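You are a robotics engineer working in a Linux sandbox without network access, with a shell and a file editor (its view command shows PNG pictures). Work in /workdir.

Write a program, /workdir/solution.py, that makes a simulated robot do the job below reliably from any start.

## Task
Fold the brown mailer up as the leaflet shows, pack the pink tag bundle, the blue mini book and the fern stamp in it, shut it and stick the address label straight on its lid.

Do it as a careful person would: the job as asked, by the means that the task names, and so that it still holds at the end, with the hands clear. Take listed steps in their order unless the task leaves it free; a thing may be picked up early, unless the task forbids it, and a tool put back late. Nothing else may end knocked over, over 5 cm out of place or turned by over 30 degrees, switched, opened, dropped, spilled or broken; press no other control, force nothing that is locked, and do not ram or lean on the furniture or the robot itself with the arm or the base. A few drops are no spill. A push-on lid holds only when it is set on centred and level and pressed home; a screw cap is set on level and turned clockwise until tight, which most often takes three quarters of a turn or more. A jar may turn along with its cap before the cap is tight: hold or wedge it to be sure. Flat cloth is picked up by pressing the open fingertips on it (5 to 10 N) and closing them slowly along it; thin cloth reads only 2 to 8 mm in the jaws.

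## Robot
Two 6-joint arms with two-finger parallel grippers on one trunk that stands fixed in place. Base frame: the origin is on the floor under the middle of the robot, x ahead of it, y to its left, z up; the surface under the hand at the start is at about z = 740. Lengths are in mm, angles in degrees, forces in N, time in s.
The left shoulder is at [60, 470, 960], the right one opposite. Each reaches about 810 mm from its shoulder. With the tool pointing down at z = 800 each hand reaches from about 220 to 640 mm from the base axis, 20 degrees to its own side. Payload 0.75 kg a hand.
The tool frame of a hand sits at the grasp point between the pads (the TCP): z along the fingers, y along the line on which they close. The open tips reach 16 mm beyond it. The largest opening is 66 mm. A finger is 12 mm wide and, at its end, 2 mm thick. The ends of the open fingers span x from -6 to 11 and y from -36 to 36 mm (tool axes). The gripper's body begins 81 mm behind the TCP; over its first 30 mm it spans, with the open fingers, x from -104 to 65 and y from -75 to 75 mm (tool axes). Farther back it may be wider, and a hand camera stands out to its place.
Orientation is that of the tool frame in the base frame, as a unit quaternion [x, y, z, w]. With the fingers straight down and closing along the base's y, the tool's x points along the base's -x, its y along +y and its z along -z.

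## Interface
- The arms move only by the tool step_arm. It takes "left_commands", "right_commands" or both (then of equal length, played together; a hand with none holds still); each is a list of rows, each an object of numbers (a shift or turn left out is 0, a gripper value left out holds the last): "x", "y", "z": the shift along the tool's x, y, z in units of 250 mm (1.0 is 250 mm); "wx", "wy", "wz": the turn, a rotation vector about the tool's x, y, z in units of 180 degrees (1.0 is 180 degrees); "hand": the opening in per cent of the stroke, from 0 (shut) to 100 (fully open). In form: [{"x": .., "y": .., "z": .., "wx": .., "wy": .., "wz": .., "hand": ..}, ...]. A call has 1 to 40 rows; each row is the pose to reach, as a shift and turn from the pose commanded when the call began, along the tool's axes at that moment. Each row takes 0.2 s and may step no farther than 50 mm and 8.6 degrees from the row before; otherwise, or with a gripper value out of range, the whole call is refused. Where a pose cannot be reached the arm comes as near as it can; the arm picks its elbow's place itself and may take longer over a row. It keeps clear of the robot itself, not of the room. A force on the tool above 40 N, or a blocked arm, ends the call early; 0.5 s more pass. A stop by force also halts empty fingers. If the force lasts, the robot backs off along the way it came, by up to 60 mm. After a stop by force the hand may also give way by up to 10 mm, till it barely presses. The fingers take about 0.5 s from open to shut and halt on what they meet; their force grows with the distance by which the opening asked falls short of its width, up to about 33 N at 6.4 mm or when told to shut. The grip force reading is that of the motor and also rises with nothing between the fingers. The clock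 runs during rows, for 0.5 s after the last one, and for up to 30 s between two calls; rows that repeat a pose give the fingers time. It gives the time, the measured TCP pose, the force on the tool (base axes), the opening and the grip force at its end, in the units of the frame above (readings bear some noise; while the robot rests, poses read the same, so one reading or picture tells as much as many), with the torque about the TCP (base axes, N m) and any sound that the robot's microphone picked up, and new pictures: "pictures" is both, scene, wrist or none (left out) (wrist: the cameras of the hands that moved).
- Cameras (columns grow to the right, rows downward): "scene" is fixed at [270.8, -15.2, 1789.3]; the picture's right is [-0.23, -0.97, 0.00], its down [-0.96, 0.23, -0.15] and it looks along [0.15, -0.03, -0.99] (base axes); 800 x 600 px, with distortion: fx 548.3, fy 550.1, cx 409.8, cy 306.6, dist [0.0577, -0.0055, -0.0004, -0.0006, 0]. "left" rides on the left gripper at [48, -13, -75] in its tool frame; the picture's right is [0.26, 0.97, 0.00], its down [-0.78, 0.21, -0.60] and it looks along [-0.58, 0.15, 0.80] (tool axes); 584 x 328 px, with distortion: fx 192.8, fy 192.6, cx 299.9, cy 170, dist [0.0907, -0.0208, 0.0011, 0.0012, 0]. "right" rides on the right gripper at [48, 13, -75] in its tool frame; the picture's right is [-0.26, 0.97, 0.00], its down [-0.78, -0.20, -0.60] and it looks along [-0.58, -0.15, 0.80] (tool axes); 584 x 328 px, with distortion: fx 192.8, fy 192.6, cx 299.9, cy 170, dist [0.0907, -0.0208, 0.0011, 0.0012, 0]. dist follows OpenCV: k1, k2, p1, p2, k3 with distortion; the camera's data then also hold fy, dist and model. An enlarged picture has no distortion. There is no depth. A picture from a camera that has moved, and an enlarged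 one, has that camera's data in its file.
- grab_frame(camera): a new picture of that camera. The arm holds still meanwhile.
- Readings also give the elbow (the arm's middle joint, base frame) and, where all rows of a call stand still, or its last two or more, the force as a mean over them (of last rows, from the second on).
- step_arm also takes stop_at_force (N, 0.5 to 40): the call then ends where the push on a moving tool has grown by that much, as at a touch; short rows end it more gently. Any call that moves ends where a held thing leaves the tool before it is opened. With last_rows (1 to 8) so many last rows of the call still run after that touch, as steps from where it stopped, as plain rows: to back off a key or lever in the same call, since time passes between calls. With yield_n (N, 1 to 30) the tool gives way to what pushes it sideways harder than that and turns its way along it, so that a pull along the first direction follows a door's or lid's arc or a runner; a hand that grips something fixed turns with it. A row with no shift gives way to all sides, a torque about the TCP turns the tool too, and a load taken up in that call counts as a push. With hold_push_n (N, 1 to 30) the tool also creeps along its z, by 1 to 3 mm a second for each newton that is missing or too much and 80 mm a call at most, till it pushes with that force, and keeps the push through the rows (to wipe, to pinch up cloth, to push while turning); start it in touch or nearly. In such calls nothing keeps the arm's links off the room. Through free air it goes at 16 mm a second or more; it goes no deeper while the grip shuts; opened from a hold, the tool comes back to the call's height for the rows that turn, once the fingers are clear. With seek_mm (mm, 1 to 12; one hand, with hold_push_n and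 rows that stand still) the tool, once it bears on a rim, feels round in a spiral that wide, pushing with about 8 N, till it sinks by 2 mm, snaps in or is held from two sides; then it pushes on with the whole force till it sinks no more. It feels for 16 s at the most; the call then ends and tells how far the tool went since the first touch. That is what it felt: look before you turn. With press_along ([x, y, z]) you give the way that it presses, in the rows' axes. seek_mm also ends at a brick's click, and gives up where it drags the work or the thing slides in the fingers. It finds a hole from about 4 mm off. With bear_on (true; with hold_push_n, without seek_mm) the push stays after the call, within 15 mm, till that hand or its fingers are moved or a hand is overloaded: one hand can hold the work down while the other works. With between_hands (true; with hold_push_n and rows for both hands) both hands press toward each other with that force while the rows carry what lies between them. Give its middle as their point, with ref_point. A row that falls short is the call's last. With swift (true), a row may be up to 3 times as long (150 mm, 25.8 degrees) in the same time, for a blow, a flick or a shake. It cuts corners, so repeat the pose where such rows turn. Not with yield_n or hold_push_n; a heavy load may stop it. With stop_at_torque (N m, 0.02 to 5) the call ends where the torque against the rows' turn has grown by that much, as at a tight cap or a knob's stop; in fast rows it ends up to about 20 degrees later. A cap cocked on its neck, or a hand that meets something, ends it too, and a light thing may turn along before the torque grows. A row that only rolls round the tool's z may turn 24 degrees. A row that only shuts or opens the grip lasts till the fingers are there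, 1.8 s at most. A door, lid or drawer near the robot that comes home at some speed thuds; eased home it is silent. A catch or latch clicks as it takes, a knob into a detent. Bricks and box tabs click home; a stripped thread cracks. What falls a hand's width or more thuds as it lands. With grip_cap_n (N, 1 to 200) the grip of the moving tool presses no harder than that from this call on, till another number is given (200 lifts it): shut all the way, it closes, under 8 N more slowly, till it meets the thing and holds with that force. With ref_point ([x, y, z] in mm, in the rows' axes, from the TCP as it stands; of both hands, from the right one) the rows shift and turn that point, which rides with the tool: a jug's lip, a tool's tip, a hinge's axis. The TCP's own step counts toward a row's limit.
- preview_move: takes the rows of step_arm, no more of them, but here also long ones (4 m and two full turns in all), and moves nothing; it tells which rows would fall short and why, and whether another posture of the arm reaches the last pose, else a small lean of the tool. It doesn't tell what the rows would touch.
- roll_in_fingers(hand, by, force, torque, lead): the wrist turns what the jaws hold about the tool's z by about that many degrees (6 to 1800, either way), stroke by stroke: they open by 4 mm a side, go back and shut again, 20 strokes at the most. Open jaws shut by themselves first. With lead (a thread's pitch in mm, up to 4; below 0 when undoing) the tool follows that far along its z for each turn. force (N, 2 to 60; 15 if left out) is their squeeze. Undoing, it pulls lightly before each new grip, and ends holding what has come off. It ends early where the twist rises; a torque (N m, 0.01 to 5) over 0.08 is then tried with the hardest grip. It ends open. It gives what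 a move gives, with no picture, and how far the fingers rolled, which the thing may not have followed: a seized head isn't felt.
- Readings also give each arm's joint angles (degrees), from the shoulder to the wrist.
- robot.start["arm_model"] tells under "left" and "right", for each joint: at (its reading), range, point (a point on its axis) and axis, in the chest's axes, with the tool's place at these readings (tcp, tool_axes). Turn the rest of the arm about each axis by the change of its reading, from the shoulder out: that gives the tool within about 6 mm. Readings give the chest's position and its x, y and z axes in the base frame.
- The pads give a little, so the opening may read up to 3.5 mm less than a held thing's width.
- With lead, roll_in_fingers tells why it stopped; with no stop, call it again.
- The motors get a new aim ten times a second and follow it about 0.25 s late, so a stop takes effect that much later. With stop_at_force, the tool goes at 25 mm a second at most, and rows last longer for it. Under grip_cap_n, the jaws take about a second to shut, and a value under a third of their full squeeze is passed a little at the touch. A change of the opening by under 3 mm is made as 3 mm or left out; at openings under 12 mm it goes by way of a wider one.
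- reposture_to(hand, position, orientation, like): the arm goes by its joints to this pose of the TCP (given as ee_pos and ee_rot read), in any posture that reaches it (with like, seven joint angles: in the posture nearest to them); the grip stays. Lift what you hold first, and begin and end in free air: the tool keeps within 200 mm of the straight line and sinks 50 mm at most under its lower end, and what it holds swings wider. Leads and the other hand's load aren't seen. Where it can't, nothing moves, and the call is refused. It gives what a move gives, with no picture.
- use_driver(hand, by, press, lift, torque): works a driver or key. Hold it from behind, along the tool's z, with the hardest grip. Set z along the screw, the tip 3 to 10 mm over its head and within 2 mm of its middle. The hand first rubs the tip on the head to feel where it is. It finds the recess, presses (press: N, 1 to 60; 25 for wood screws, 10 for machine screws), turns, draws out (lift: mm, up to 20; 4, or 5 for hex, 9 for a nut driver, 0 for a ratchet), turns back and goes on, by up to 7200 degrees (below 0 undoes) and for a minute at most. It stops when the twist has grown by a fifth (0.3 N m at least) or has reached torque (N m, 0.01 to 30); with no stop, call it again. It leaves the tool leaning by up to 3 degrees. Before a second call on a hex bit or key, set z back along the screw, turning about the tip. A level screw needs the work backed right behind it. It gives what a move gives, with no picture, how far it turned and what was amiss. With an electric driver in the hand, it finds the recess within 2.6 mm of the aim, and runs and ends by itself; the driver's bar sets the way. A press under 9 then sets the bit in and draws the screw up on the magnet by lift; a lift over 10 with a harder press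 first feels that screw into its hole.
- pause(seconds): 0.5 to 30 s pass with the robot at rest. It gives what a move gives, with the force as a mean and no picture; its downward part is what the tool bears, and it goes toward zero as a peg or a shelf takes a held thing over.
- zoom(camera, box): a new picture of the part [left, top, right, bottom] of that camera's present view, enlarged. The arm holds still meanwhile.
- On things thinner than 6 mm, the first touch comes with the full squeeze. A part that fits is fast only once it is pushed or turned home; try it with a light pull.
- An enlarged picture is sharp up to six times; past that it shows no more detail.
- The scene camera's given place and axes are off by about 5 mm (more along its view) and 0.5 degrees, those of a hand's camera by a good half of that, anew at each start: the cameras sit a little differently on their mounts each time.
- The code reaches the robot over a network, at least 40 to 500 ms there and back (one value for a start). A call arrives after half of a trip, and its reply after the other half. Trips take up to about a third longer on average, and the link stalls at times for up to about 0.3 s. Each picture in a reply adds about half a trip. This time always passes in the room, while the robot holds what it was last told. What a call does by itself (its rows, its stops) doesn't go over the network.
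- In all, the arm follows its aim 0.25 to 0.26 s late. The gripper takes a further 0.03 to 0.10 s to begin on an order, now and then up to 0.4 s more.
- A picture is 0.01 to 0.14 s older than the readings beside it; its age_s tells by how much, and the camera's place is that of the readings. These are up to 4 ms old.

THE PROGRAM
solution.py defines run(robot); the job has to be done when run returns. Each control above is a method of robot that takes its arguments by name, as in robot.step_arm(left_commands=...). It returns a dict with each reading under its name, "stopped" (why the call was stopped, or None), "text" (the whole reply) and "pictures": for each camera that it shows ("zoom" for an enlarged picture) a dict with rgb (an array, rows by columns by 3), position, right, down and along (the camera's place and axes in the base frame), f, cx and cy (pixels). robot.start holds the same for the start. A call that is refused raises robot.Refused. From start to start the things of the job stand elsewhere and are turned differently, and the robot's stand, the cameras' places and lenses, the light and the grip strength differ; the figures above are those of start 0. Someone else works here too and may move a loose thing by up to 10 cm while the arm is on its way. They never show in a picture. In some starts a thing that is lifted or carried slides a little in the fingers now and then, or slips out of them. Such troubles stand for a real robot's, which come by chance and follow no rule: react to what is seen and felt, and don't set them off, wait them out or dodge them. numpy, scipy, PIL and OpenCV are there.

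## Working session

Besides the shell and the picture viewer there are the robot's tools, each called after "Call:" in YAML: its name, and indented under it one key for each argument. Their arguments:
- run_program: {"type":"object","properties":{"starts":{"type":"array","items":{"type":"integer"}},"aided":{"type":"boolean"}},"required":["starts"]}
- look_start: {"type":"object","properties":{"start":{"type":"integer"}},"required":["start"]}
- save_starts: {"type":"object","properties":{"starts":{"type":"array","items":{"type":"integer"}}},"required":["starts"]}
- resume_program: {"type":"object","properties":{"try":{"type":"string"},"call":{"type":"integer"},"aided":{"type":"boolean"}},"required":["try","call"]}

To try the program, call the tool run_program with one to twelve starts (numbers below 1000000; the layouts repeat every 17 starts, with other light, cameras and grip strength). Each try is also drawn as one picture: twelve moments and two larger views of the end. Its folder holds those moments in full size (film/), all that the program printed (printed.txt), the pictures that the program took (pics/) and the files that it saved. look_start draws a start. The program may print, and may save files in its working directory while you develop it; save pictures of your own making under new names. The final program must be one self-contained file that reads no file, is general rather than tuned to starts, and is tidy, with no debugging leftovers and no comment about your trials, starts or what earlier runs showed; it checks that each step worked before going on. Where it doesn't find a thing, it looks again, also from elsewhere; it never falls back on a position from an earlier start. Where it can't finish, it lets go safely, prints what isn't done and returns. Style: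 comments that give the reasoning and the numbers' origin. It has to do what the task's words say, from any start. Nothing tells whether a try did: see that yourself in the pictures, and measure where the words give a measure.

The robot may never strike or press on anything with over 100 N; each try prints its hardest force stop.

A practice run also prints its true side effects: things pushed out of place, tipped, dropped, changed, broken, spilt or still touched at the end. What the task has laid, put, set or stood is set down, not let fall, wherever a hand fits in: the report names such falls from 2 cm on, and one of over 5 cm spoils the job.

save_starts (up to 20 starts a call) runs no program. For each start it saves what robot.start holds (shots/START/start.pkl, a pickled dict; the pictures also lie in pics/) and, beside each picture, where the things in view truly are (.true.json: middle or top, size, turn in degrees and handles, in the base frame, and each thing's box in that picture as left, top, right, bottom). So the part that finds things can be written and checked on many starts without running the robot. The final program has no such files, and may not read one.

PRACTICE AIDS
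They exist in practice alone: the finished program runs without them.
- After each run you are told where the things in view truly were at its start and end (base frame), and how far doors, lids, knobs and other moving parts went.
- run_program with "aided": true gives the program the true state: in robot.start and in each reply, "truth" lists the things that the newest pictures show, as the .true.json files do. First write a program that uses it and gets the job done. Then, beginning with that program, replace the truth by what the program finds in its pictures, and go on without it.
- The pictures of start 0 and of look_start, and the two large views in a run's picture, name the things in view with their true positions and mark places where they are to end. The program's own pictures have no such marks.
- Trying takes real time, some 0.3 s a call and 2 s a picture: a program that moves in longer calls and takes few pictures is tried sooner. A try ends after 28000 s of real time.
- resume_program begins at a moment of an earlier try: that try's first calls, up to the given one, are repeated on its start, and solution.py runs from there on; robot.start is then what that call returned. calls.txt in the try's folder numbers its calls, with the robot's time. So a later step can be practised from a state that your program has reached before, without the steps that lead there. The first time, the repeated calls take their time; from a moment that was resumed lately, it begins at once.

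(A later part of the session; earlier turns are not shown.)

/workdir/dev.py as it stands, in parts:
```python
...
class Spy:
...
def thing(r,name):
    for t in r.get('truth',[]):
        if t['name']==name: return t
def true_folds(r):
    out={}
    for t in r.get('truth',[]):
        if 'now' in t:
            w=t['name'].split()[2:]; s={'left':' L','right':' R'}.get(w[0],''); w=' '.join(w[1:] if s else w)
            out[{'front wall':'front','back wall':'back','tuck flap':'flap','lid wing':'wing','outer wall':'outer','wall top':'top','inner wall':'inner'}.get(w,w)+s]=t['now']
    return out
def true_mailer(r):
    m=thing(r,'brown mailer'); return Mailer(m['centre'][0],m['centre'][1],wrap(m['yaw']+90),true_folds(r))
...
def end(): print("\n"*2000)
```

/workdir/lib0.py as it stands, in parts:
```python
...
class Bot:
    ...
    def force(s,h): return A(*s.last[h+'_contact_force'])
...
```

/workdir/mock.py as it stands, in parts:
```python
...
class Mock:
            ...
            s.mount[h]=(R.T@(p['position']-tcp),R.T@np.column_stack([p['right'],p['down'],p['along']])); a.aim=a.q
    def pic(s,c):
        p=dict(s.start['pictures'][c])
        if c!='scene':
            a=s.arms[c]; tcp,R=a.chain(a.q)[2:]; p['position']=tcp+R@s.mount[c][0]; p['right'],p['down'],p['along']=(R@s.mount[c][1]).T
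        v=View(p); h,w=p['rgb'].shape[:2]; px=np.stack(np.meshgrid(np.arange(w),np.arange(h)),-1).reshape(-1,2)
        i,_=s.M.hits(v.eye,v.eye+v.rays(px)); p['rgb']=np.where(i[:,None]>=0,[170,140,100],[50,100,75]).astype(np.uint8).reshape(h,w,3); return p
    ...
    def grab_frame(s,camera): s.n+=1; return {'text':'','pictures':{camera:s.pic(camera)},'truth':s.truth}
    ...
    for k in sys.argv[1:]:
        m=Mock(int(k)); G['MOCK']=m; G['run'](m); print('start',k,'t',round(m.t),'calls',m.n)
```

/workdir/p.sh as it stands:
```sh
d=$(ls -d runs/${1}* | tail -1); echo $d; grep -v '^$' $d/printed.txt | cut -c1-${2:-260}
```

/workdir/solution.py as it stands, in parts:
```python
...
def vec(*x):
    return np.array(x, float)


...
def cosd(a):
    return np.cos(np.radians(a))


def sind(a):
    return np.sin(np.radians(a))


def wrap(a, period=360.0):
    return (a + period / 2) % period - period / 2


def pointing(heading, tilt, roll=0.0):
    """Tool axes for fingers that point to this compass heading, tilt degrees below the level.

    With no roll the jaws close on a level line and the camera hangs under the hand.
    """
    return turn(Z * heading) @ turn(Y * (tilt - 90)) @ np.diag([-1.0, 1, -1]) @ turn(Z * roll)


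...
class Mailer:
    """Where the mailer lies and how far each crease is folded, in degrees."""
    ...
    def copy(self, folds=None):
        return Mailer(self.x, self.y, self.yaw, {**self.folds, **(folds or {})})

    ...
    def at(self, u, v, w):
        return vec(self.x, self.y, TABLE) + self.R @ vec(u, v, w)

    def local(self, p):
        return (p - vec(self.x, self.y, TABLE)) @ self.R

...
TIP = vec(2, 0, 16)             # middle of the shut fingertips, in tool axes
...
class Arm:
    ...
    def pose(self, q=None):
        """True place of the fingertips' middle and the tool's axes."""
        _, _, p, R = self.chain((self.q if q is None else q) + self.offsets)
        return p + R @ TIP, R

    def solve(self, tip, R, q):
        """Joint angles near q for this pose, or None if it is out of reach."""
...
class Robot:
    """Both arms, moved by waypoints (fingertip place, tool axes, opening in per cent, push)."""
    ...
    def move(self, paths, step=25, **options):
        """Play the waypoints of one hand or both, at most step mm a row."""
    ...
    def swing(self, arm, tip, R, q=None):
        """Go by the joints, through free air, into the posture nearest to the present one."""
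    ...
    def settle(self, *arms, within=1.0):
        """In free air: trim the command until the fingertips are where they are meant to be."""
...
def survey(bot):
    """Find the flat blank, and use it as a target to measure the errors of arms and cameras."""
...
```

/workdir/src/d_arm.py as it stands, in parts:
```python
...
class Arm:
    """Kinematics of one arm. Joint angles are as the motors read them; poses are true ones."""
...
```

View /workdir/view/g.png

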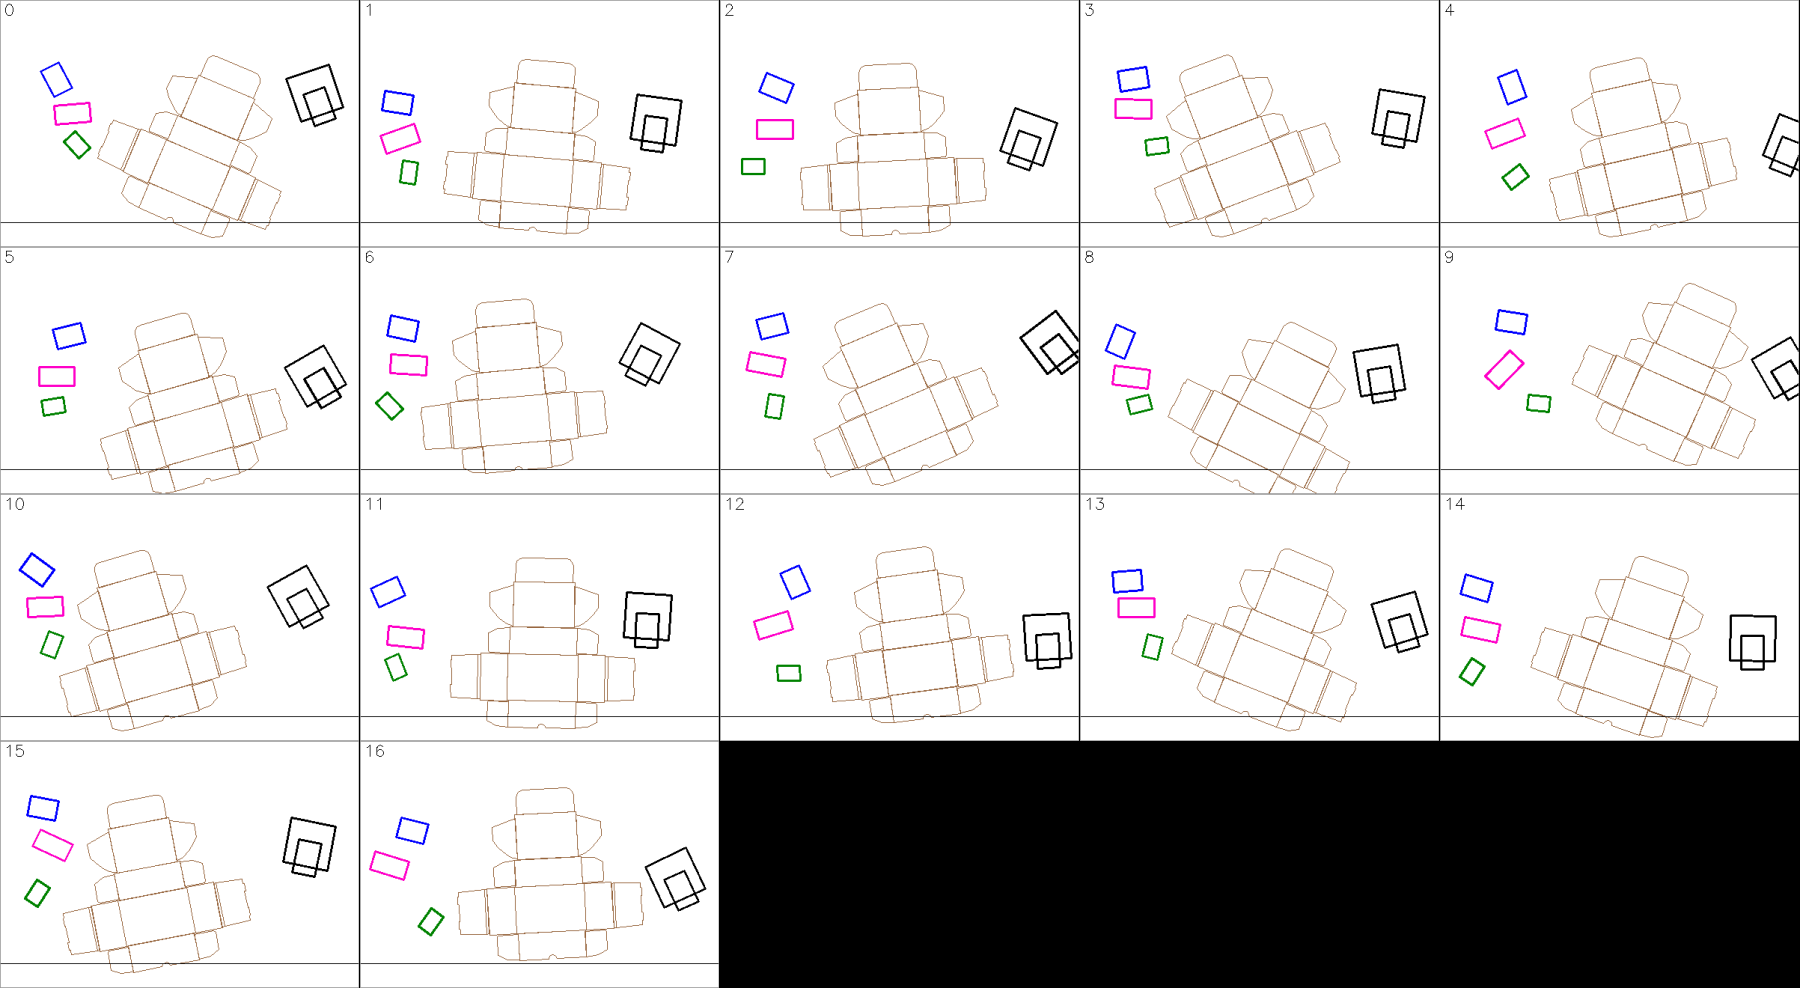

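```bash
cd /workdir && head -12 runs/015_start16/calls.txt | cut -c1-150; tail -3 runs/015_start16/calls.txt | cut -c1-150
python3 - <<'EOF'
s=open('dev.py').read()
s+='''
import base64,os
STATE=None
def save(bot,name,**more):
    d={'arms':[a.__dict__ for a in bot.arms],'bot':{k:v for k,v in bot.__dict__.items() if k not in('link','left','right','arms','reply')},'n':bot.link.n,'more':more}
    pickle.dump(d,open('ck_%s.pkl'%name,'wb')); print('CHECKPOINT',name,'call',bot.link.n)
def begin(link):
    if STATE is None: return Robot(Spy(link)),{}
    d=pickle.loads(base64.b64decode(STATE)); bot=object.__new__(Robot); bot.link=Spy(link); bot.link.n=d['n']; bot.arms=[]
    for a in d['arms']: arm=object.__new__(Arm); arm.__dict__.update(a); bot.arms.append(arm)
    bot.left,bot.right=bot.arms; bot.__dict__.update(d['bot']); bot.reply=link.start
    if 'MOCK' in globals(): MOCK.adopt(bot,d['more'])
    return bot,d['more']
SEEN={}
def rep(bot,tag,M,arm=None,cam='scene'):
    r=bot.link.grab_frame(camera=cam); m=thing(r,'brown mailer'); f=true_folds(r); SEEN.update(f); s=''
    if arm: s=' tip %s err %s F %s'%(M.local(arm.pose()[0]).round(),(arm.pose()[0]-arm.pose(arm.aim)[0])@M.R,(arm.force@M.R).round())
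    print(bot.link.n,tag,s,' '.join('%s=%.0f'%(k.replace(' ',''),v) for k,v in sorted(f.items()) if abs(v)>1.5),m and '@%.0f,%.0f,%.0f y%.0f t%s'%(*m['centre'],m['yaw']+90,m['tilt']))
    return m
'''
open('dev.py','w').write(s)
s=open('mock.py').read()
s=s.replace("    def pic(s,c):","""    def adopt(s,bot,more):
        for a in bot.arms:
            b=s.arms[a.side]; b.q=a.q.copy(); b.told=a.told; b.aim=b.solve(a.told[0]+a.told[1]@TIP,a.told[1],a.q)
        if 'M' in more: s.M=more['M']
    def pic(s,c):""").replace("G['MOCK']=m;","G['MOCK']=m; import os; os.makedirs('/tmp/mock',exist_ok=True); os.chdir('/tmp/mock');").replace("print('start',k,'t'","os.chdir('/workdir'); print('start',k,'t'").replace("G={};","G={'__name__':'__main__'};")
open('mock.py','w').write(s)
EOF
cat > mk.sh <<'EOF'
# sh mk.sh exp.py [run checkpoint]
cat src/*.py dev.py $1 > solution.py
if [ -n "$2" ]; then f=$(ls runs/$2*/ck_$3.pkl | tail -1); echo "STATE='$(base64 -w0 $f)'" >> solution.py; echo $f; grep -h "CHECKPOINT $3 " $(dirname $f)/printed.txt; fi
python3 -m py_compile solution.py
EOF
cat > e10.py <<'EOF'
def finger(point,R,side,opening=100): return point-R@vec(0,side*opening*0.33,0)
def lower(R): return -np.sign(R[2,1])
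def press(bot,arm,M,u,v,R,opening,force=14):
    low=3+6*abs(R[2,0])
    bot.swing(arm,M.at(u,v,110),R); bot.move({arm:[(M.at(u,v,low+8),None,opening)]}); bot.settle(arm)
    bot.move({arm:[(M.at(u,v,low-1),),(None,None,None,-force*Z)]},step=4)
def unpress(bot,arm,h=80):
    p=arm.pose(arm.aim)[0]; bot.move({arm:[(None,None,None,0*Z),(p+h*Z,)]})
def hook(bot,arm,M,edge,inward,rad,R,top=45):
    s=lower(R); d=M.R@vec(*inward,0); e=M.at(*edge,0); F=lambda p:finger(p,R,s)
    bot.swing(arm,F(e-5*d+100*Z),R); bot.move({arm:[(F(e-5*d+8*Z),None,100)]}); bot.settle(arm)
    bot.move({arm:[(F(e-4*d),None,None,-2*Z)]},step=3)
    bot.move({arm:[(F(e+.5*d),None,None,7*d-2*Z)]+[(None,None,None,7*d+f*Z) for f in (-1,0,1,2)]+[()]},step=1); rep(bot,'pre',M,arm)
    c=e+rad*d; out=lambda a:-d*cosd(a)+Z*sind(a)
    bot.move({arm:[(F(c+.5*Z+(rad-.8)*out(a)),None,None,-7*out(a)) for a in range(3,top+1,3)]}); rep(bot,'hooked',M,arm)
    bot.move({arm:[(None,None,None,0*Z),(F(e-10*d+rad*sind(top)*Z),)]}); rep(bot,'off',M,arm)
def where(bot,M):
    m=rep(bot,'where',M); return Mailer(m['centre'][0]+OFF[0],m['centre'][1]+OFF[1],wrap(m['yaw']+90)+OFF[2])
def run(link):
    global OFF
    bot,S=begin(link); L,Rr=bot.left,bot.right
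    try:
        if not S:
            M=survey(bot); T=true_mailer(link.start); OFF=vec(M.x-T.x,M.y-T.y,M.yaw-T.yaw); print(OFF); save(bot,'survey',M=M,OFF=OFF)
        else: M,OFF=S['M'],S['OFF']
        R=M.R@pointing(90,80,0)
        press(bot,Rr,M,0,-40,R,100,6); rep(bot,'press',M,Rr)
        G=Mailer(390,-20,0)
        bot.move({Rr:[(G.at(0,-40,3),G.R@pointing(90,80,0))]},step=5); rep(bot,'dragged',G,Rr)
        unpress(bot,Rr); M=where(bot,M); B=M.R
        press(bot,Rr,M,200,-40,B@pointing(60,50,0),0); rep(bot,'hold',M,Rr)
        hook(bot,L,M,(205,145.2),(0,-1),63.5,B@pointing(-90,60,80),36)
        unpress(bot,Rr); M=where(bot,M); B=M.R
        press(bot,Rr,M,10,-215,B@pointing(90,88,180-20),100,16); rep(bot,'hold',M,Rr)
        save(bot,'wing',M=M,OFF=OFF)
        R=B@pointing(-90,45,0)
        bot.move({L:[(M.at(195,190,50),R,0),(M.at(195,155,7),)]}); bot.settle(L)
        bot.move({L:[(M.at(195,135,7),),(M.at(190,120,15),)]},step=5); rep(bot,'under',M,L)
        arc=lambda a,r,v:M.at(61.5+r*cosd(a)+5*sind(a),v,1.5+r*sind(a)-5*cosd(a))
        for a in (20,35,50,70,90):
            bot.move({L:[(arc(b,127,112),) for b in (a-10,a-5,a)]},step=8); rep(bot,a,M,L)
        bot.move({L:[(arc(b,127,112),) for b in range(90,30,-10)]+[(arc(40,127,190),)]},step=15); rep(bot,'off',M,L)
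    except Failed as e: print('FAILED',e)
    end()
EOF
sh mk.sh e10.py && python3 mock.py 16 | cut -c1-150
```

```text
1 1.7 s reposture_to
2 3.9 s reposture_to
3 4.0 s grab_frame
4 6.7 s reposture_to
5 7.8 s pause
6 7.9 s grab_frame
7 11.6 s reposture_to
8 12.8 s pause
9 12.9 s grab_frame
10 16.2 s reposture_to
11 17.3 s pause
12 17.4 s grab_frame
109 187.8 s grab_frame
110 208.5 s pause
111 208.6 s grab_frame
[599, 597, 348, 476, 442, 439, 413, 478, 493, 514, 591, 327, 367, 456, 438, 435, 439, 429, 435] 0.15241399384547166
[-0.1  0.   0. ]
CHECKPOINT survey call 59
63 press  tip [ -3. -44.  -4.] err [-3.3 -3.9 -6.9] F [0. 0. 0.]  @332,-29,741 y3 t0
65 dragged  tip [ -3. -45.  -5.] err [-3.2 -5.1 -8.3] F [0. 0. 0.]  @332,-29,741 y3 t0
67 where   @332,-29,741 y3 t0
71 hold  tip [192. -47. -18.] err [ -8.5  -6.9 -23.7] F [0. 0. 0.]  @332,-29,741 y3 t0
76 pre  tip [186.  80.  22.] err [-25.1 -36.3   6.1] F [0. 0. 0.]  @332,-29,741 y3 t0
78 hooked  tip [187.  79.  51.] err [-23.6 -25.1  -2.9] F [0. 0. 0.]  @332,-29,741 y3 t0
80 off  tip [211. 127.  54.] err [-0.   0.   0.1] F [0. 0. 0.]  @332,-29,741 y3 t0
82 where   @332,-29,741 y3 t0
86 hold  tip [   1. -221.   -8.] err [ -9.   -5.9 -10.3] F [0. 0. 0.]  @332,-29,741 y3 t0
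CHECKPOINT wing call 86
89 under  tip [190. 120.  15.] err [-0.2  0.1 -0.3] F [0. 0. 0.]  @332,-29,741 y3 t0
91 20  tip [183. 112.  40.] err [-0.  0.  0.] F [0. 0. 0.]  @332,-29,741 y3 t0
93 35  tip [168. 112.  70.] err [-0.2 -0.   0.1] F [0. 0. 0.]  @332,-29,741 y3 t0
95 50  tip [147. 112.  96.] err [-0.   0.1  0. ] F [0. 0. 0.]  @332,-29,741 y3 t0
97 70  tip [110. 112. 119.] err [-0.   0.   0.1] F [0. 0. 0.]  @332,-29,741 y3 t0
99 90  tip [ 66. 112. 129.] err [-0.   0.   0.1] F [0. 0. 0.]  @332,-29,741 y3 t0
101 off  tip [162. 190.  79.] err [-0.   0.   0.1] F [0. 0. 0.]  @332,-29,741 y3 t0
start 16 t 124 calls 101
```

Call:
run_program:
  starts: [16]
  aided: true

```text
start 16: the program crashed; ended at 71 s after 59 calls; force stops 0; side effects: none; picture: runs/016_start16/film.png
truly, at the start (base frame, mm): brown mailer middle [332.0, -29.0, 741.0], turned -87.0 degrees; pink tag bundle middle [447.0, 401.0, 748.0], turned -108.0 degrees; brown mailer inside top [336.0, -29.0, 743.0], turned -87.0 degrees; blue mini book middle [540.0, 340.0, 748.0], turned 75.0 degrees; fern stamp middle [297.0, 290.0, 748.0], turned -36.0 degrees; address label middle [380.0, -379.0, 815.0], turned -65.0 degrees; brown mailer back wall middle [430.0, -23.0, 741.0], turned to -0.0 degrees (shut 90.0, open 0.0); brown mailer front wall middle [234.0, -35.0, 741.0], turned to 0.0 degrees (shut 90.0, open 0.0); brown mailer right outer wall middle [339.0, -159.0, 741.0], turned to 0.0 degrees (shut 90.0, open 0.0); brown mailer right back ear middle [435.0, -141.0, 741.0], turned to 0.0 degrees (shut 90.0, open 0.0); brown mailer right front ear middle [242.0, -152.0, 741.0], turned to -0.0 degrees (shut 90.0, open 0.0); brown mailer left outer wall middle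 [324.0, 101.0, 741.0], turned to 0.0 degrees (shut 90.0, open 0.0); brown mailer right wall top middle [342.0, -199.0, 741.0], turned to 0.0 degrees (shut 90.0, open 0.0); brown mailer left back ear middle [421.0, 94.0, 741.0], turned to 0.0 degrees (shut 90.0, open 0.0); brown mailer left front ear middle [228.0, 83.0, 741.0], turned to -0.0 degrees (shut 90.0, open 0.0); brown mailer lid middle [526.0, -18.0, 741.0], turned to -0.0 degrees (shut 90.0, open 0.0)
truly, at the end (base frame, mm): brown mailer middle [332.0, -29.0, 741.0], turned -87.0 degrees; pink tag bundle middle [447.0, 401.0, 748.0], turned -108.0 degrees; brown mailer inside top [336.0, -29.0, 743.0], turned -87.0 degrees; blue mini book middle [540.0, 340.0, 748.0], turned 75.0 degrees; fern stamp middle [297.0, 290.0, 748.0], turned -36.0 degrees; address label middle [380.0, -379.0, 815.0], turned -65.0 degrees; label feeder middle [414.0, -363.0, 777.0], turned -65.0 degrees
truly, parts that move: brown mailer back wall turns from 90 (shut) to 0 (open) degrees: -0 at the start, -0 to -0 on the way, -0 at the end; brown mailer front wall turns from 90 (shut) to 0 (open) degrees: 0 at the start, 0 to 0 on the way, 0 at the end; brown mailer right outer wall turns from 90 (shut) to 0 (open) degrees: 0 at the start, 0 to 0 on the way, 0 at the end; brown mailer right back ear turns from 90 (shut) to 0 (open) degrees: 0 at the start, 0 to 0 on the way, 0 at the end; brown mailer right front ear turns from 90 (shut) to 0 (open) degrees: -0 at the start, -0 to -0 on the way, -0 at the end; brown mailer left outer wall turns from 90 (shut) to 0 (open) degrees: 0 at the start, 0 to 0 on the way, 0 at the end; brown mailer right wall top turns from 90 (shut) to 0 (open) degrees: 0 at the start, 0 to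 0 on the way, 0 at the end; brown mailer left back ear turns from 90 (shut) to 0 (open) degrees: 0 at the start, 0 to 0 on the way, 0 at the end
[335, 222, 155, 157, 155, 121, 155, 161, 189, 182, 200, 168, 109, 166, 134, 142, 169, 167, 156] 0.29548810364861106
[-3.2  4.   0.9]
Traceback (most recent call last):
  File "solution.py", line 714, in run
    M=survey(bot); T=true_mailer(link.start); OFF=vec(M.x-T.x,M.y-T.y,M.yaw-T.yaw); print(OFF); save(bot,'survey',M=M,OFF=OFF)
                                                                                                ~~~~^^^^^^^^^^^^^^^^^^^^^^^^^^
  File "solution.py", line 677, in save
    pickle.dump(d,open('ck_%s.pkl'%name,'wb')); print('CHECKPOINT',name,'call',bot.link.n)
    ~~~~~~~~~~~^^^^^^^^^^^^^^^^^^^^^^^^^^^^^^^
_pickle.PicklingError: Can't pickle <class '<run_path>.Mailer'>: import of module '<run_path>' failed
```

```bash
cd /workdir && sh p.sh
```

```text
runs/016_start16
[335, 222, 155, 157, 155, 121, 155, 161, 189, 182, 200, 168, 109, 166, 134, 142, 169, 167, 156] 0.29548810364861106
[-3.2  4.   0.9]
Traceback (most recent call last):
  File "solution.py", line 714, in run
    M=survey(bot); T=true_mailer(link.start); OFF=vec(M.x-T.x,M.y-T.y,M.yaw-T.yaw); print(OFF); save(bot,'survey',M=M,OFF=OFF)
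                                                                                                ~~~~^^^^^^^^^^^^^^^^^^^^^^^^^^
  File "solution.py", line 677, in save
    pickle.dump(d,open('ck_%s.pkl'%name,'wb')); print('CHECKPOINT',name,'call',bot.link.n)
    ~~~~~~~~~~~^^^^^^^^^^^^^^^^^^^^^^^^^^^^^^^
_pickle.PicklingError: Can't pickle <class '<run_path>.Mailer'>: import of module '<run_path>' failed
```

```bash
cd /workdir && python3 - <<'EOF'
s=open('dev.py').read()
s=s.replace("    pickle.dump(d,open('ck_%s.pkl'%name,'wb')); print","""    with open('ck_%s.pkl'%name,'wb') as f: Pk(f).dump(d)
    print""").replace("d=pickle.loads(base64.b64decode(STATE))","d=Unpk(io.BytesIO(base64.b64decode(STATE))).load()")
s=s.replace("STATE=None\n","""import io,traceback
STATE=None
class Pk(pickle.Pickler):
    def persistent_id(s,o): return o.__name__ if isinstance(o,type) and o.__module__==Arm.__module__ else None
class Unpk(pickle.Unpickler):
    def persistent_load(s,n): return globals()[n]
""")
open('dev.py','w').write(s)
EOF
sed -i "s/    except Failed as e: print('FAILED',e)/    except Exception as e: print('FAILED',traceback.format_exc()[-700:])/" e10.py; sh mk.sh e10.py && python3 mock.py 16 | tail -2
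```

```text
101 off  tip [162. 190.  79.] err [-0.   0.   0.1] F [0. 0. 0.]  @332,-29,741 y3 t0
start 16 t 124 calls 101
```

Call:
run_program:
  starts: [16]
  aided: true

```text
start 16: the program ran to its end; ended at 146 s after 116 calls; force stops 0; side effects: parcel right inner is still touched; picture: runs/017_start16/film.png
truly, at the start (base frame, mm): brown mailer middle [332.0, -29.0, 741.0], turned -87.0 degrees; pink tag bundle middle [447.0, 401.0, 748.0], turned -108.0 degrees; brown mailer inside top [336.0, -29.0, 743.0], turned -87.0 degrees; blue mini book middle [540.0, 340.0, 748.0], turned 75.0 degrees; fern stamp middle [297.0, 290.0, 748.0], turned -36.0 degrees; address label middle [380.0, -379.0, 815.0], turned -65.0 degrees; brown mailer back wall middle [430.0, -23.0, 741.0], turned to -0.0 degrees (shut 90.0, open 0.0); brown mailer front wall middle [234.0, -35.0, 741.0], turned to 0.0 degrees (shut 90.0, open 0.0); brown mailer right outer wall middle [339.0, -159.0, 741.0], turned to 0.0 degrees (shut 90.0, open 0.0); brown mailer right back ear middle [435.0, -141.0, 741.0], turned to 0.0 degrees (shut 90.0, open 0.0); brown mailer right front ear middle [242.0, -152.0, 741.0], turned to -0.0 degrees (shut 90.0, open 0.0); brown mailer left outer wall middle [324.0, 101.0, 741.0], turned to 0.0 degrees (shut 90.0, open 0.0); brown mailer right wall top middle [342.0, -199.0, 741.0], turned to 0.0 degrees (shut 90.0, open 0.0); brown mailer left back ear middle [421.0, 94.0, 741.0], turned to 0.0 degrees (shut 90.0, open 0.0); brown mailer left front ear middle [228.0, 83.0, 741.0], turned to -0.0 degrees (shut 90.0, open 0.0); brown mailer lid middle [526.0, -18.0, 741.0], turned to -0.0 degrees (shut 90.0, open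 0.0)
truly, at the end (base frame, mm): brown mailer middle [374.0, -26.0, 742.0], turned -86.0 degrees; pink tag bundle middle [447.0, 401.0, 748.0], turned -108.0 degrees; brown mailer inside top [378.0, -25.0, 743.0], turned -86.0 degrees; blue mini book middle [540.0, 340.0, 748.0], turned 75.0 degrees; fern stamp middle [297.0, 290.0, 748.0], turned -36.0 degrees; address label middle [380.0, -379.0, 815.0], turned -65.0 degrees; brown mailer right inner wall middle [387.0, -234.0, 741.0], turned to 0.0 degrees (shut 90.0, open 0.0); brown mailer right wall top middle [384.0, -195.0, 741.0], turned to -0.0 degrees (shut 90.0, open 0.0); brown mailer right outer wall middle [382.0, -155.0, 742.0], turned to -0.0 degrees (shut 90.0, open 0.0); label feeder middle [414.0, -363.0, 777.0], turned -65.0 degrees; brown mailer right back ear middle [477.0, -137.0, 742.0], turned to 0.0 degrees (shut 90.0, open 0.0); brown mailer left lid wing middle [561.0, 96.0, 742.0], turned to 0.4 degrees (shut 90.0, open 0.0); brown mailer left back ear middle [463.0, 98.0, 742.0], turned to 0.0 degrees (shut 90.0, open 0.0); brown mailer right front ear middle [285.0, -149.0, 742.0], turned to 0.0 degrees (shut 90.0, open 0.0); brown mailer left inner wall middle [361.0, 183.0, 742.0], turned to 0.0 degrees (shut 90.0, open 0.0); brown mailer left wall top middle [363.0, 144.0, 742.0], turned to 0.0 degrees (shut 90.0, open 0.0)
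truly, parts that move: brown mailer back wall turns from 90 (shut) to 0 (open) degrees: -0 at the start, -0 to -0 on the way, -0 at the end; brown mailer front wall turns from 90 (shut) to 0 (open) degrees: 0 at the start, 0 to 0 on the way, 0 at the end; brown mailer right outer wall turns from 90 (shut) to 0 (open) degrees: 0 at the start, 0 to 0 on the way, -0 at the end; brown mailer right back ear turns from 90 (shut) to 0 (open) degrees: 0 at the start, 0 to 0 on the way, 0 at the end; brown mailer right front ear turns from 90 (shut) to 0 (open) degrees: -0 at the start, -0 to -0 on the way, 0 at the end; brown mailer left outer wall turns from 90 (shut) to 0 (open) degrees: 0 at the start, 0 to 0 on the way, -0 at the end; brown mailer right wall top turns from 90 (shut) to 0 (open) degrees: 0 at the start, 0 to 0 on the way, -0 at the end; brown mailer left back ear turns from 90 (shut) to 0 (open) degrees: 0 at the start, 0 to 0 on the way, 0 at the end
2. 111.  40.] err [-0.4 -1.   0.2] F [ 8. -3. -5.]  @374,-25,742 y4 t0
108 35  tip [168. 111.  70.] err [-0.4 -1.  -0.4] F [ 7. -4. -4.]  @374,-25,742 y4 t0
110 50  tip [146. 110.  96.] err [-0.6 -1.5  0.2] F [ 7. -4. -4.]  @374,-25,742 y4 t0
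112 70  tip [110. 110. 118.] err [ 0.4 -1.8 -1.1] F [ 6. -4. -3.]  @374,-25,742 y4 t0
114 90  tip [ 67. 111. 129.] err [ 0.3 -0.6  0.9] F [ 6. -5. -1.]  @374,-25,742 y4 t0
116 off  tip [164. 191.  80.] err [1.7 0.6 0.8] F [ 6. -2. -4.]  @374,-26,742 y4 t0
```

```bash
cd /workdir && sh p.sh
```

```text
runs/017_start16
[336, 224, 152, 154, 149, 116, 155, 160, 185, 183, 200, 166, 108, 169, 133, 147, 170, 167, 153] 0.3106832056957909
[-2.9  4.2  0.9]
CHECKPOINT survey call 59
66 press  tip [ -2. -38.   4.] err [-2.   1.8  1. ] F [ 2.  2. 12.]  @332,-29,741 y3 t0
68 dragged  tip [ -9. -37.   3.] err [-9.4  3.5  0.3] F [-8. -6. 10.]  @371,-21,741 y3 t0
70 where   @371,-21,742 y3 t0
77 hold  tip [201. -39.   6.] err [ 1.   0.8 -0.3] F [-2. -1. 16.]  @371,-21,742 y3 t0
85 pre  tip [209. 112.  16.] err [-1.9 -4.6  0.1] F [-8. 16.  2.]  @373,-26,742 y4 t0
87 hooked  tip [185.  75.  51.] err [-25.2 -29.2  -2.2] F [ 3. -1. -4.]  @373,-26,742 y4 t0
89 off  tip [211. 129.  51.] err [ 0.5  2.1 -2.2] F [ 9. -5. -2.]  @373,-26,742 y4 t0
91 where   @374,-26,742 y4 t0
98 hold  tip [  12. -215.    2.] err [2.5 0.5 0.3] F [ 2.  2. 14.]  @374,-25,742 y4 t0
CHECKPOINT wing call 98
104 under  tip [190. 119.  17.] err [-0.  -1.5  2. ] F [-0.  0. -4.]  @374,-25,742 y4 t0
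106 20  tip [182. 111.  40.] err [-0.4 -1.   0.2] F [ 8. -3. -5.]  @374,-25,742 y4 t0
108 35  tip [168. 111.  70.] err [-0.4 -1.  -0.4] F [ 7. -4. -4.]  @374,-25,742 y4 t0
110 50  tip [146. 110.  96.] err [-0.6 -1.5  0.2] F [ 7. -4. -4.]  @374,-25,742 y4 t0
112 70  tip [110. 110. 118.] err [ 0.4 -1.8 -1.1] F [ 6. -4. -3.]  @374,-25,742 y4 t0
114 90  tip [ 67. 111. 129.] err [ 0.3 -0.6  0.9] F [ 6. -5. -1.]  @374,-25,742 y4 t0
116 off  tip [164. 191.  80.] err [1.7 0.6 0.8] F [ 6. -2. -4.]  @374,-26,742 y4 t0
```

```bash
cd /workdir && python3 - <<'EOF'
s=open('e10.py').read()
open('exp_lib.py','w').write(s[:s.index('def run(link)')])
open('e11.py','w').write(s[:s.index('def run(link)')]+'''
def run(link):
    global OFF
    bot,S=begin(link); L,Rr=bot.left,bot.right
    try:
        M,OFF=S['M'],S['OFF']; B=M.R
        press(bot,Rr,M,190,-40,B@pointing(60,50,0),0); M=where(bot,M)
        first=True
        for tilt,push,dpr in [(t,p,d) for t in (80,65) for p,d in ((3,1),(3,3),(6,1),(6,3),(9,3))]+[(86,5,3),(73,5,3),(55,5,3)]:
            B=M.R; R=B@pointing(-90,tilt,90); arm=L
            s=lower(R); d=B@vec(0,-1,0); e=M.at(200,145.2,0); F=lambda p:finger(p,R,s); rad=63.5
            fp=lambda:M.local(arm.read[0]+arm.read[1]@vec(2,33*s,16))
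            ang=lambda:true_folds(bot.link.grab_frame(camera='left')).get('wing L')
            if first: bot.swing(arm,F(e-5*d+100*Z),R); first=False
            bot.move({arm:[(F(e-5*d+8*Z),R,100)]}); bot.settle(arm)
            bot.move({arm:[(F(e-4*d),None,None,-2*Z)]},step=3); p00=fp()
            bot.move({arm:[(F(e+.5*d),None,None,push*d-2*Z),()]},step=1); p0=fp(); out=[]
            c=e+rad*d; o=lambda a:-d*cosd(a)+Z*sind(a)
            for lo,hi in ((0,6),(6,12)):
                bot.move({arm:[(F(c+(rad-.8)*o(a)),None,None,-push*o(a)) for a in range(lo+dpr,hi+1,dpr)]}); a=ang(); p=fp()
                out.append('ang %s dz %.1f slip %.1f dv %.1f |'%(a,p[2]-p0[2],p[2]-p0[2]-rad*sind(a or 0),p[1]-p0[1]))
            bot.move({arm:[(None,None,None,0*Z),(F(e-10*d+15*Z),)]})
            print(tilt,push,dpr,'slide',p0-p00,*out,'rest',ang())
            m=thing(bot.link.grab_frame(camera='scene'),'brown mailer'); M=Mailer(m['centre'][0]+OFF[0],m['centre'][1]+OFF[1],wrap(m['yaw']+90)+OFF[2])
        hook(bot,L,M,(200,145.2),(0,-1),63.5,M.R@pointing(-90,80,90),45)
        R=M.R@pointing(-90,55,0)
        bot.move({L:[(M.at(200,190,50),R,0),(M.at(200,160,7),),(M.at(200,135,7),),(M.at(200,100,35),),(M.at(200,65,35),)]},step=10); rep(bot,'over',M,L)
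        bot.move({L:[(M.at(200,110,60),),(M.at(200,140,80),)]},step=10); rep(bot,'off',M,L)
        for h in (25,8):
            bot.move({L:[(M.at(200,60,90),M.R@pointing(-90,80,0)),(M.at(200,60,45),),(M.at(200,100,42),),(M.at(200,125,h),)]},step=10); rep(bot,'back',M,L)
            bot.move({L:[(M.at(200,120,90),)]},step=10); rep(bot,'off',M,L)
        save(bot,'wing',M=M,OFF=OFF)
    except Exception as e: print('FAILED',traceback.format_exc()[-700:])
    end()
''')
EOF
sh mk.sh e11.py 017 survey && python3 mock.py 16 | tail -3
```

```text
runs/017_start16/ck_survey.pkl
CHECKPOINT survey call 59
Failed: the left hand cannot reach [520. 112. 767.]

start 16 t 108 calls 125
```

Call:
resume_program:
  try: "017_start16"
  call: 59
  aided: true

```text
start 16: the program ran to its end; ended at 215 s after 160 calls; force stops 0; side effects: parcel lid is still touched; picture: runs/018_start16/film.png
truly, at the start (base frame, mm): brown mailer middle [332.0, -29.0, 741.0], turned -87.0 degrees; pink tag bundle middle [447.0, 401.0, 748.0], turned -108.0 degrees; brown mailer inside top [336.0, -29.0, 743.0], turned -87.0 degrees; blue mini book middle [540.0, 340.0, 748.0], turned 75.0 degrees; fern stamp middle [297.0, 290.0, 748.0], turned -36.0 degrees; address label middle [380.0, -379.0, 815.0], turned -65.0 degrees; brown mailer back wall middle [430.0, -23.0, 741.0], turned to -0.0 degrees (shut 90.0, open 0.0); brown mailer front wall middle [234.0, -35.0, 741.0], turned to 0.0 degrees (shut 90.0, open 0.0); brown mailer right outer wall middle [339.0, -159.0, 741.0], turned to 0.0 degrees (shut 90.0, open 0.0); brown mailer right back ear middle [435.0, -141.0, 741.0], turned to 0.0 degrees (shut 90.0, open 0.0); brown mailer right front ear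 middle [242.0, -152.0, 741.0], turned to -0.0 degrees (shut 90.0, open 0.0); brown mailer left outer wall middle [324.0, 101.0, 741.0], turned to 0.0 degrees (shut 90.0, open 0.0); brown mailer right wall top middle [342.0, -199.0, 741.0], turned to 0.0 degrees (shut 90.0, open 0.0); brown mailer left back ear middle [421.0, 94.0, 741.0], turned to 0.0 degrees (shut 90.0, open 0.0); brown mailer left front ear middle [228.0, 83.0, 741.0], turned to -0.0 degrees (shut 90.0, open 0.0); brown mailer lid middle [526.0, -18.0, 741.0], turned to -0.0 degrees (shut 90.0, open 0.0)
truly, at the end (base frame, mm): brown mailer middle [338.0, -32.0, 742.0], turned -88.0 degrees; pink tag bundle middle [447.0, 401.0, 748.0], turned -108.0 degrees; brown mailer inside top [342.0, -32.0, 743.0], turned -88.0 degrees; blue mini book middle [540.0, 340.0, 748.0], turned 75.0 degrees; fern stamp middle [297.0, 290.0, 748.0], turned -36.0 degrees; address label middle [380.0, -379.0, 815.0], turned -65.0 degrees; brown mailer left lid wing middle [530.0, 83.0, 742.0], turned to 0.0 degrees (shut 90.0, open 0.0); brown mailer lid middle [533.0, -26.0, 741.0], turned to 0.0 degrees (shut 90.0, open 0.0); brown mailer right lid wing middle [536.0, -136.0, 742.0], turned to 0.1 degrees (shut 90.0, open 0.0); brown mailer back wall middle [436.0, -29.0, 742.0], turned to -0.0 degrees (shut 90.0, open 0.0); brown mailer left back ear middle [432.0, 89.0, 742.0], turned to 0.0 degrees (shut 90.0, open 0.0); brown mailer tuck flap middle [625.0, -24.0, 742.0], turned to 0.0 degrees (shut 90.0, open 0.0); brown mailer right back ear middle [438.0, -147.0, 742.0], turned to 0.0 degrees (shut 90.0, open 0.0); brown mailer left outer wall middle [335.0, 98.0, 742.0], turned to -0.0 degrees (shut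 90.0, open 0.0); brown mailer right outer wall middle [342.0, -162.0, 742.0], turned to 0.0 degrees (shut 90.0, open 0.0); brown mailer left wall top middle [334.0, 138.0, 742.0], turned to 0.0 degrees (shut 90.0, open 0.0)
truly, parts that move: brown mailer back wall turns from 90 (shut) to 0 (open) degrees: -0 at the start, -0 to -0 on the way, -0 at the end; brown mailer front wall turns from 90 (shut) to 0 (open) degrees: 0 at the start, 0 to 0 on the way, 0 at the end; brown mailer right outer wall turns from 90 (shut) to 0 (open) degrees: 0 at the start, 0 to 0 on the way, 0 at the end; brown mailer right back ear turns from 90 (shut) to 0 (open) degrees: 0 at the start, 0 to 0 on the way, 0 at the end; brown mailer right front ear turns from 90 (shut) to 0 (open) degrees: -0 at the start, -0 to -0 on the way, -0 at the end; brown mailer left outer wall turns from 90 (shut) to 0 (open) degrees: 0 at the start, 0 to 0 on the way, -0 at the end; brown mailer right wall top turns from 90 (shut) to 0 (open) degrees: 0 at the start, 0 to 0 on the way, 0 at the end; brown mailer left back ear turns from 90 (shut) to 0 (open) degrees: 0 at the start, 0 to 0 on the way, 0 at the end
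-0.3 | ang 12.9 dz 14.6 slip 0.5 dv -1.2 | rest 0.0
FAILED Traceback (most recent call last):
  File "solution.py", line 729, in run
    bot.move({arm:[(F(e-5*d+8*Z),R,100)]}); bot.settle(arm)
    ~~~~~~~~^^^^^^^^^^^^^^^^^^^^^^^^^^^^^^
  File "solution.py", line 412, in move
    rows = self.plan(paths, step)
  File "solution.py", line 405, in plan
    raise Failed('the %s hand cannot reach %s' % (arm.side, np.round(goal[arm][0])))
<run_path>.Failed: the left hand cannot reach [529. 105. 767.]
```

```bash
cd /workdir && sh p.sh
```

```text
runs/018_start16
65 where   @332,-29,742 y3 t0
80 3 1 slide [-3.8 -3.9 -0.9] ang 1.1 dz 15.9 slip 14.6 dv -24.7 | ang 1.1 dz 22.4 slip 21.1 dv -24.1 | rest 1.1
80 3 3 slide [-4.3 -5.5  0. ] ang 6.2 dz 5.5 slip -1.3 dv -0.8 | ang 12.0 dz 11.8 slip -1.4 dv -1.5 | rest 0.0
80 6 1 slide [-28.4 -35.3   0.3] ang 0.0 dz 9.7 slip 9.7 dv -3.3 | ang 0.0 dz 16.3 slip 16.3 dv -3.9 | rest 0.0
80 6 3 slide [-4.6 -8.4  0.5] ang 3.9 dz 4.6 slip 0.2 dv -0.7 | ang 9.7 dz 10.8 slip 0.1 dv -1.3 | rest 0.0
80 9 3 slide [-4.3 -7.7 -0.2] ang 7.1 dz 7.8 slip -0.0 dv -2.8 | ang 11.8 dz 13.2 slip 0.2 dv -3.2 | rest 0.1
65 3 1 slide [-3.2 -4.1 -0.8] ang 8.6 dz 10.0 slip 0.5 dv -1.6 | ang 13.4 dz 15.1 slip 0.4 dv -2.7 | rest 0.1
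65 3 3 slide [-4.6 -4.2 -0. ] ang 5.1 dz 5.8 slip 0.2 dv 0.2 | ang 9.9 dz 11.4 slip 0.5 dv -0.7 | rest 0.0
65 6 1 slide [-2.  -6.6  0.4] ang 4.2 dz 4.7 slip 0.1 dv -0.3 | ang 12.0 dz 13.4 slip 0.2 dv -1.6 | rest 0.1
65 6 3 slide [-3.7 -7.2  0.5] ang 4.4 dz 4.7 slip -0.1 dv 0.3 | ang 11.3 dz 12.1 slip -0.4 dv -0.6 | rest 0.0
65 9 3 slide [ -4.7 -10.6   0.5] ang 6.6 dz 7.5 slip 0.2 dv -2.3 | ang 11.4 dz 12.4 slip -0.2 dv -3.0 | rest 0.0
86 5 3 slide [-2.9 -8.2  0.5] ang 6.0 dz 6.5 slip -0.1 dv 0.1 | ang 12.4 dz 13.4 slip -0.2 dv -0.7 | rest 0.0
73 5 3 slide [-4.5 -8.9  0.4] ang 7.6 dz 8.8 slip 0.4 dv -0.3 | ang 12.9 dz 14.6 slip 0.5 dv -1.2 | rest 0.0
FAILED Traceback (most recent call last):
  File "solution.py", line 729, in run
    bot.move({arm:[(F(e-5*d+8*Z),R,100)]}); bot.settle(arm)
    ~~~~~~~~^^^^^^^^^^^^^^^^^^^^^^^^^^^^^^
  File "solution.py", line 412, in move
    rows = self.plan(paths, step)
  File "solution.py", line 405, in plan
    raise Failed('the %s hand cannot reach %s' % (arm.side, np.round(goal[arm][0])))
<run_path>.Failed: the left hand cannot reach [529. 105. 767.]
```

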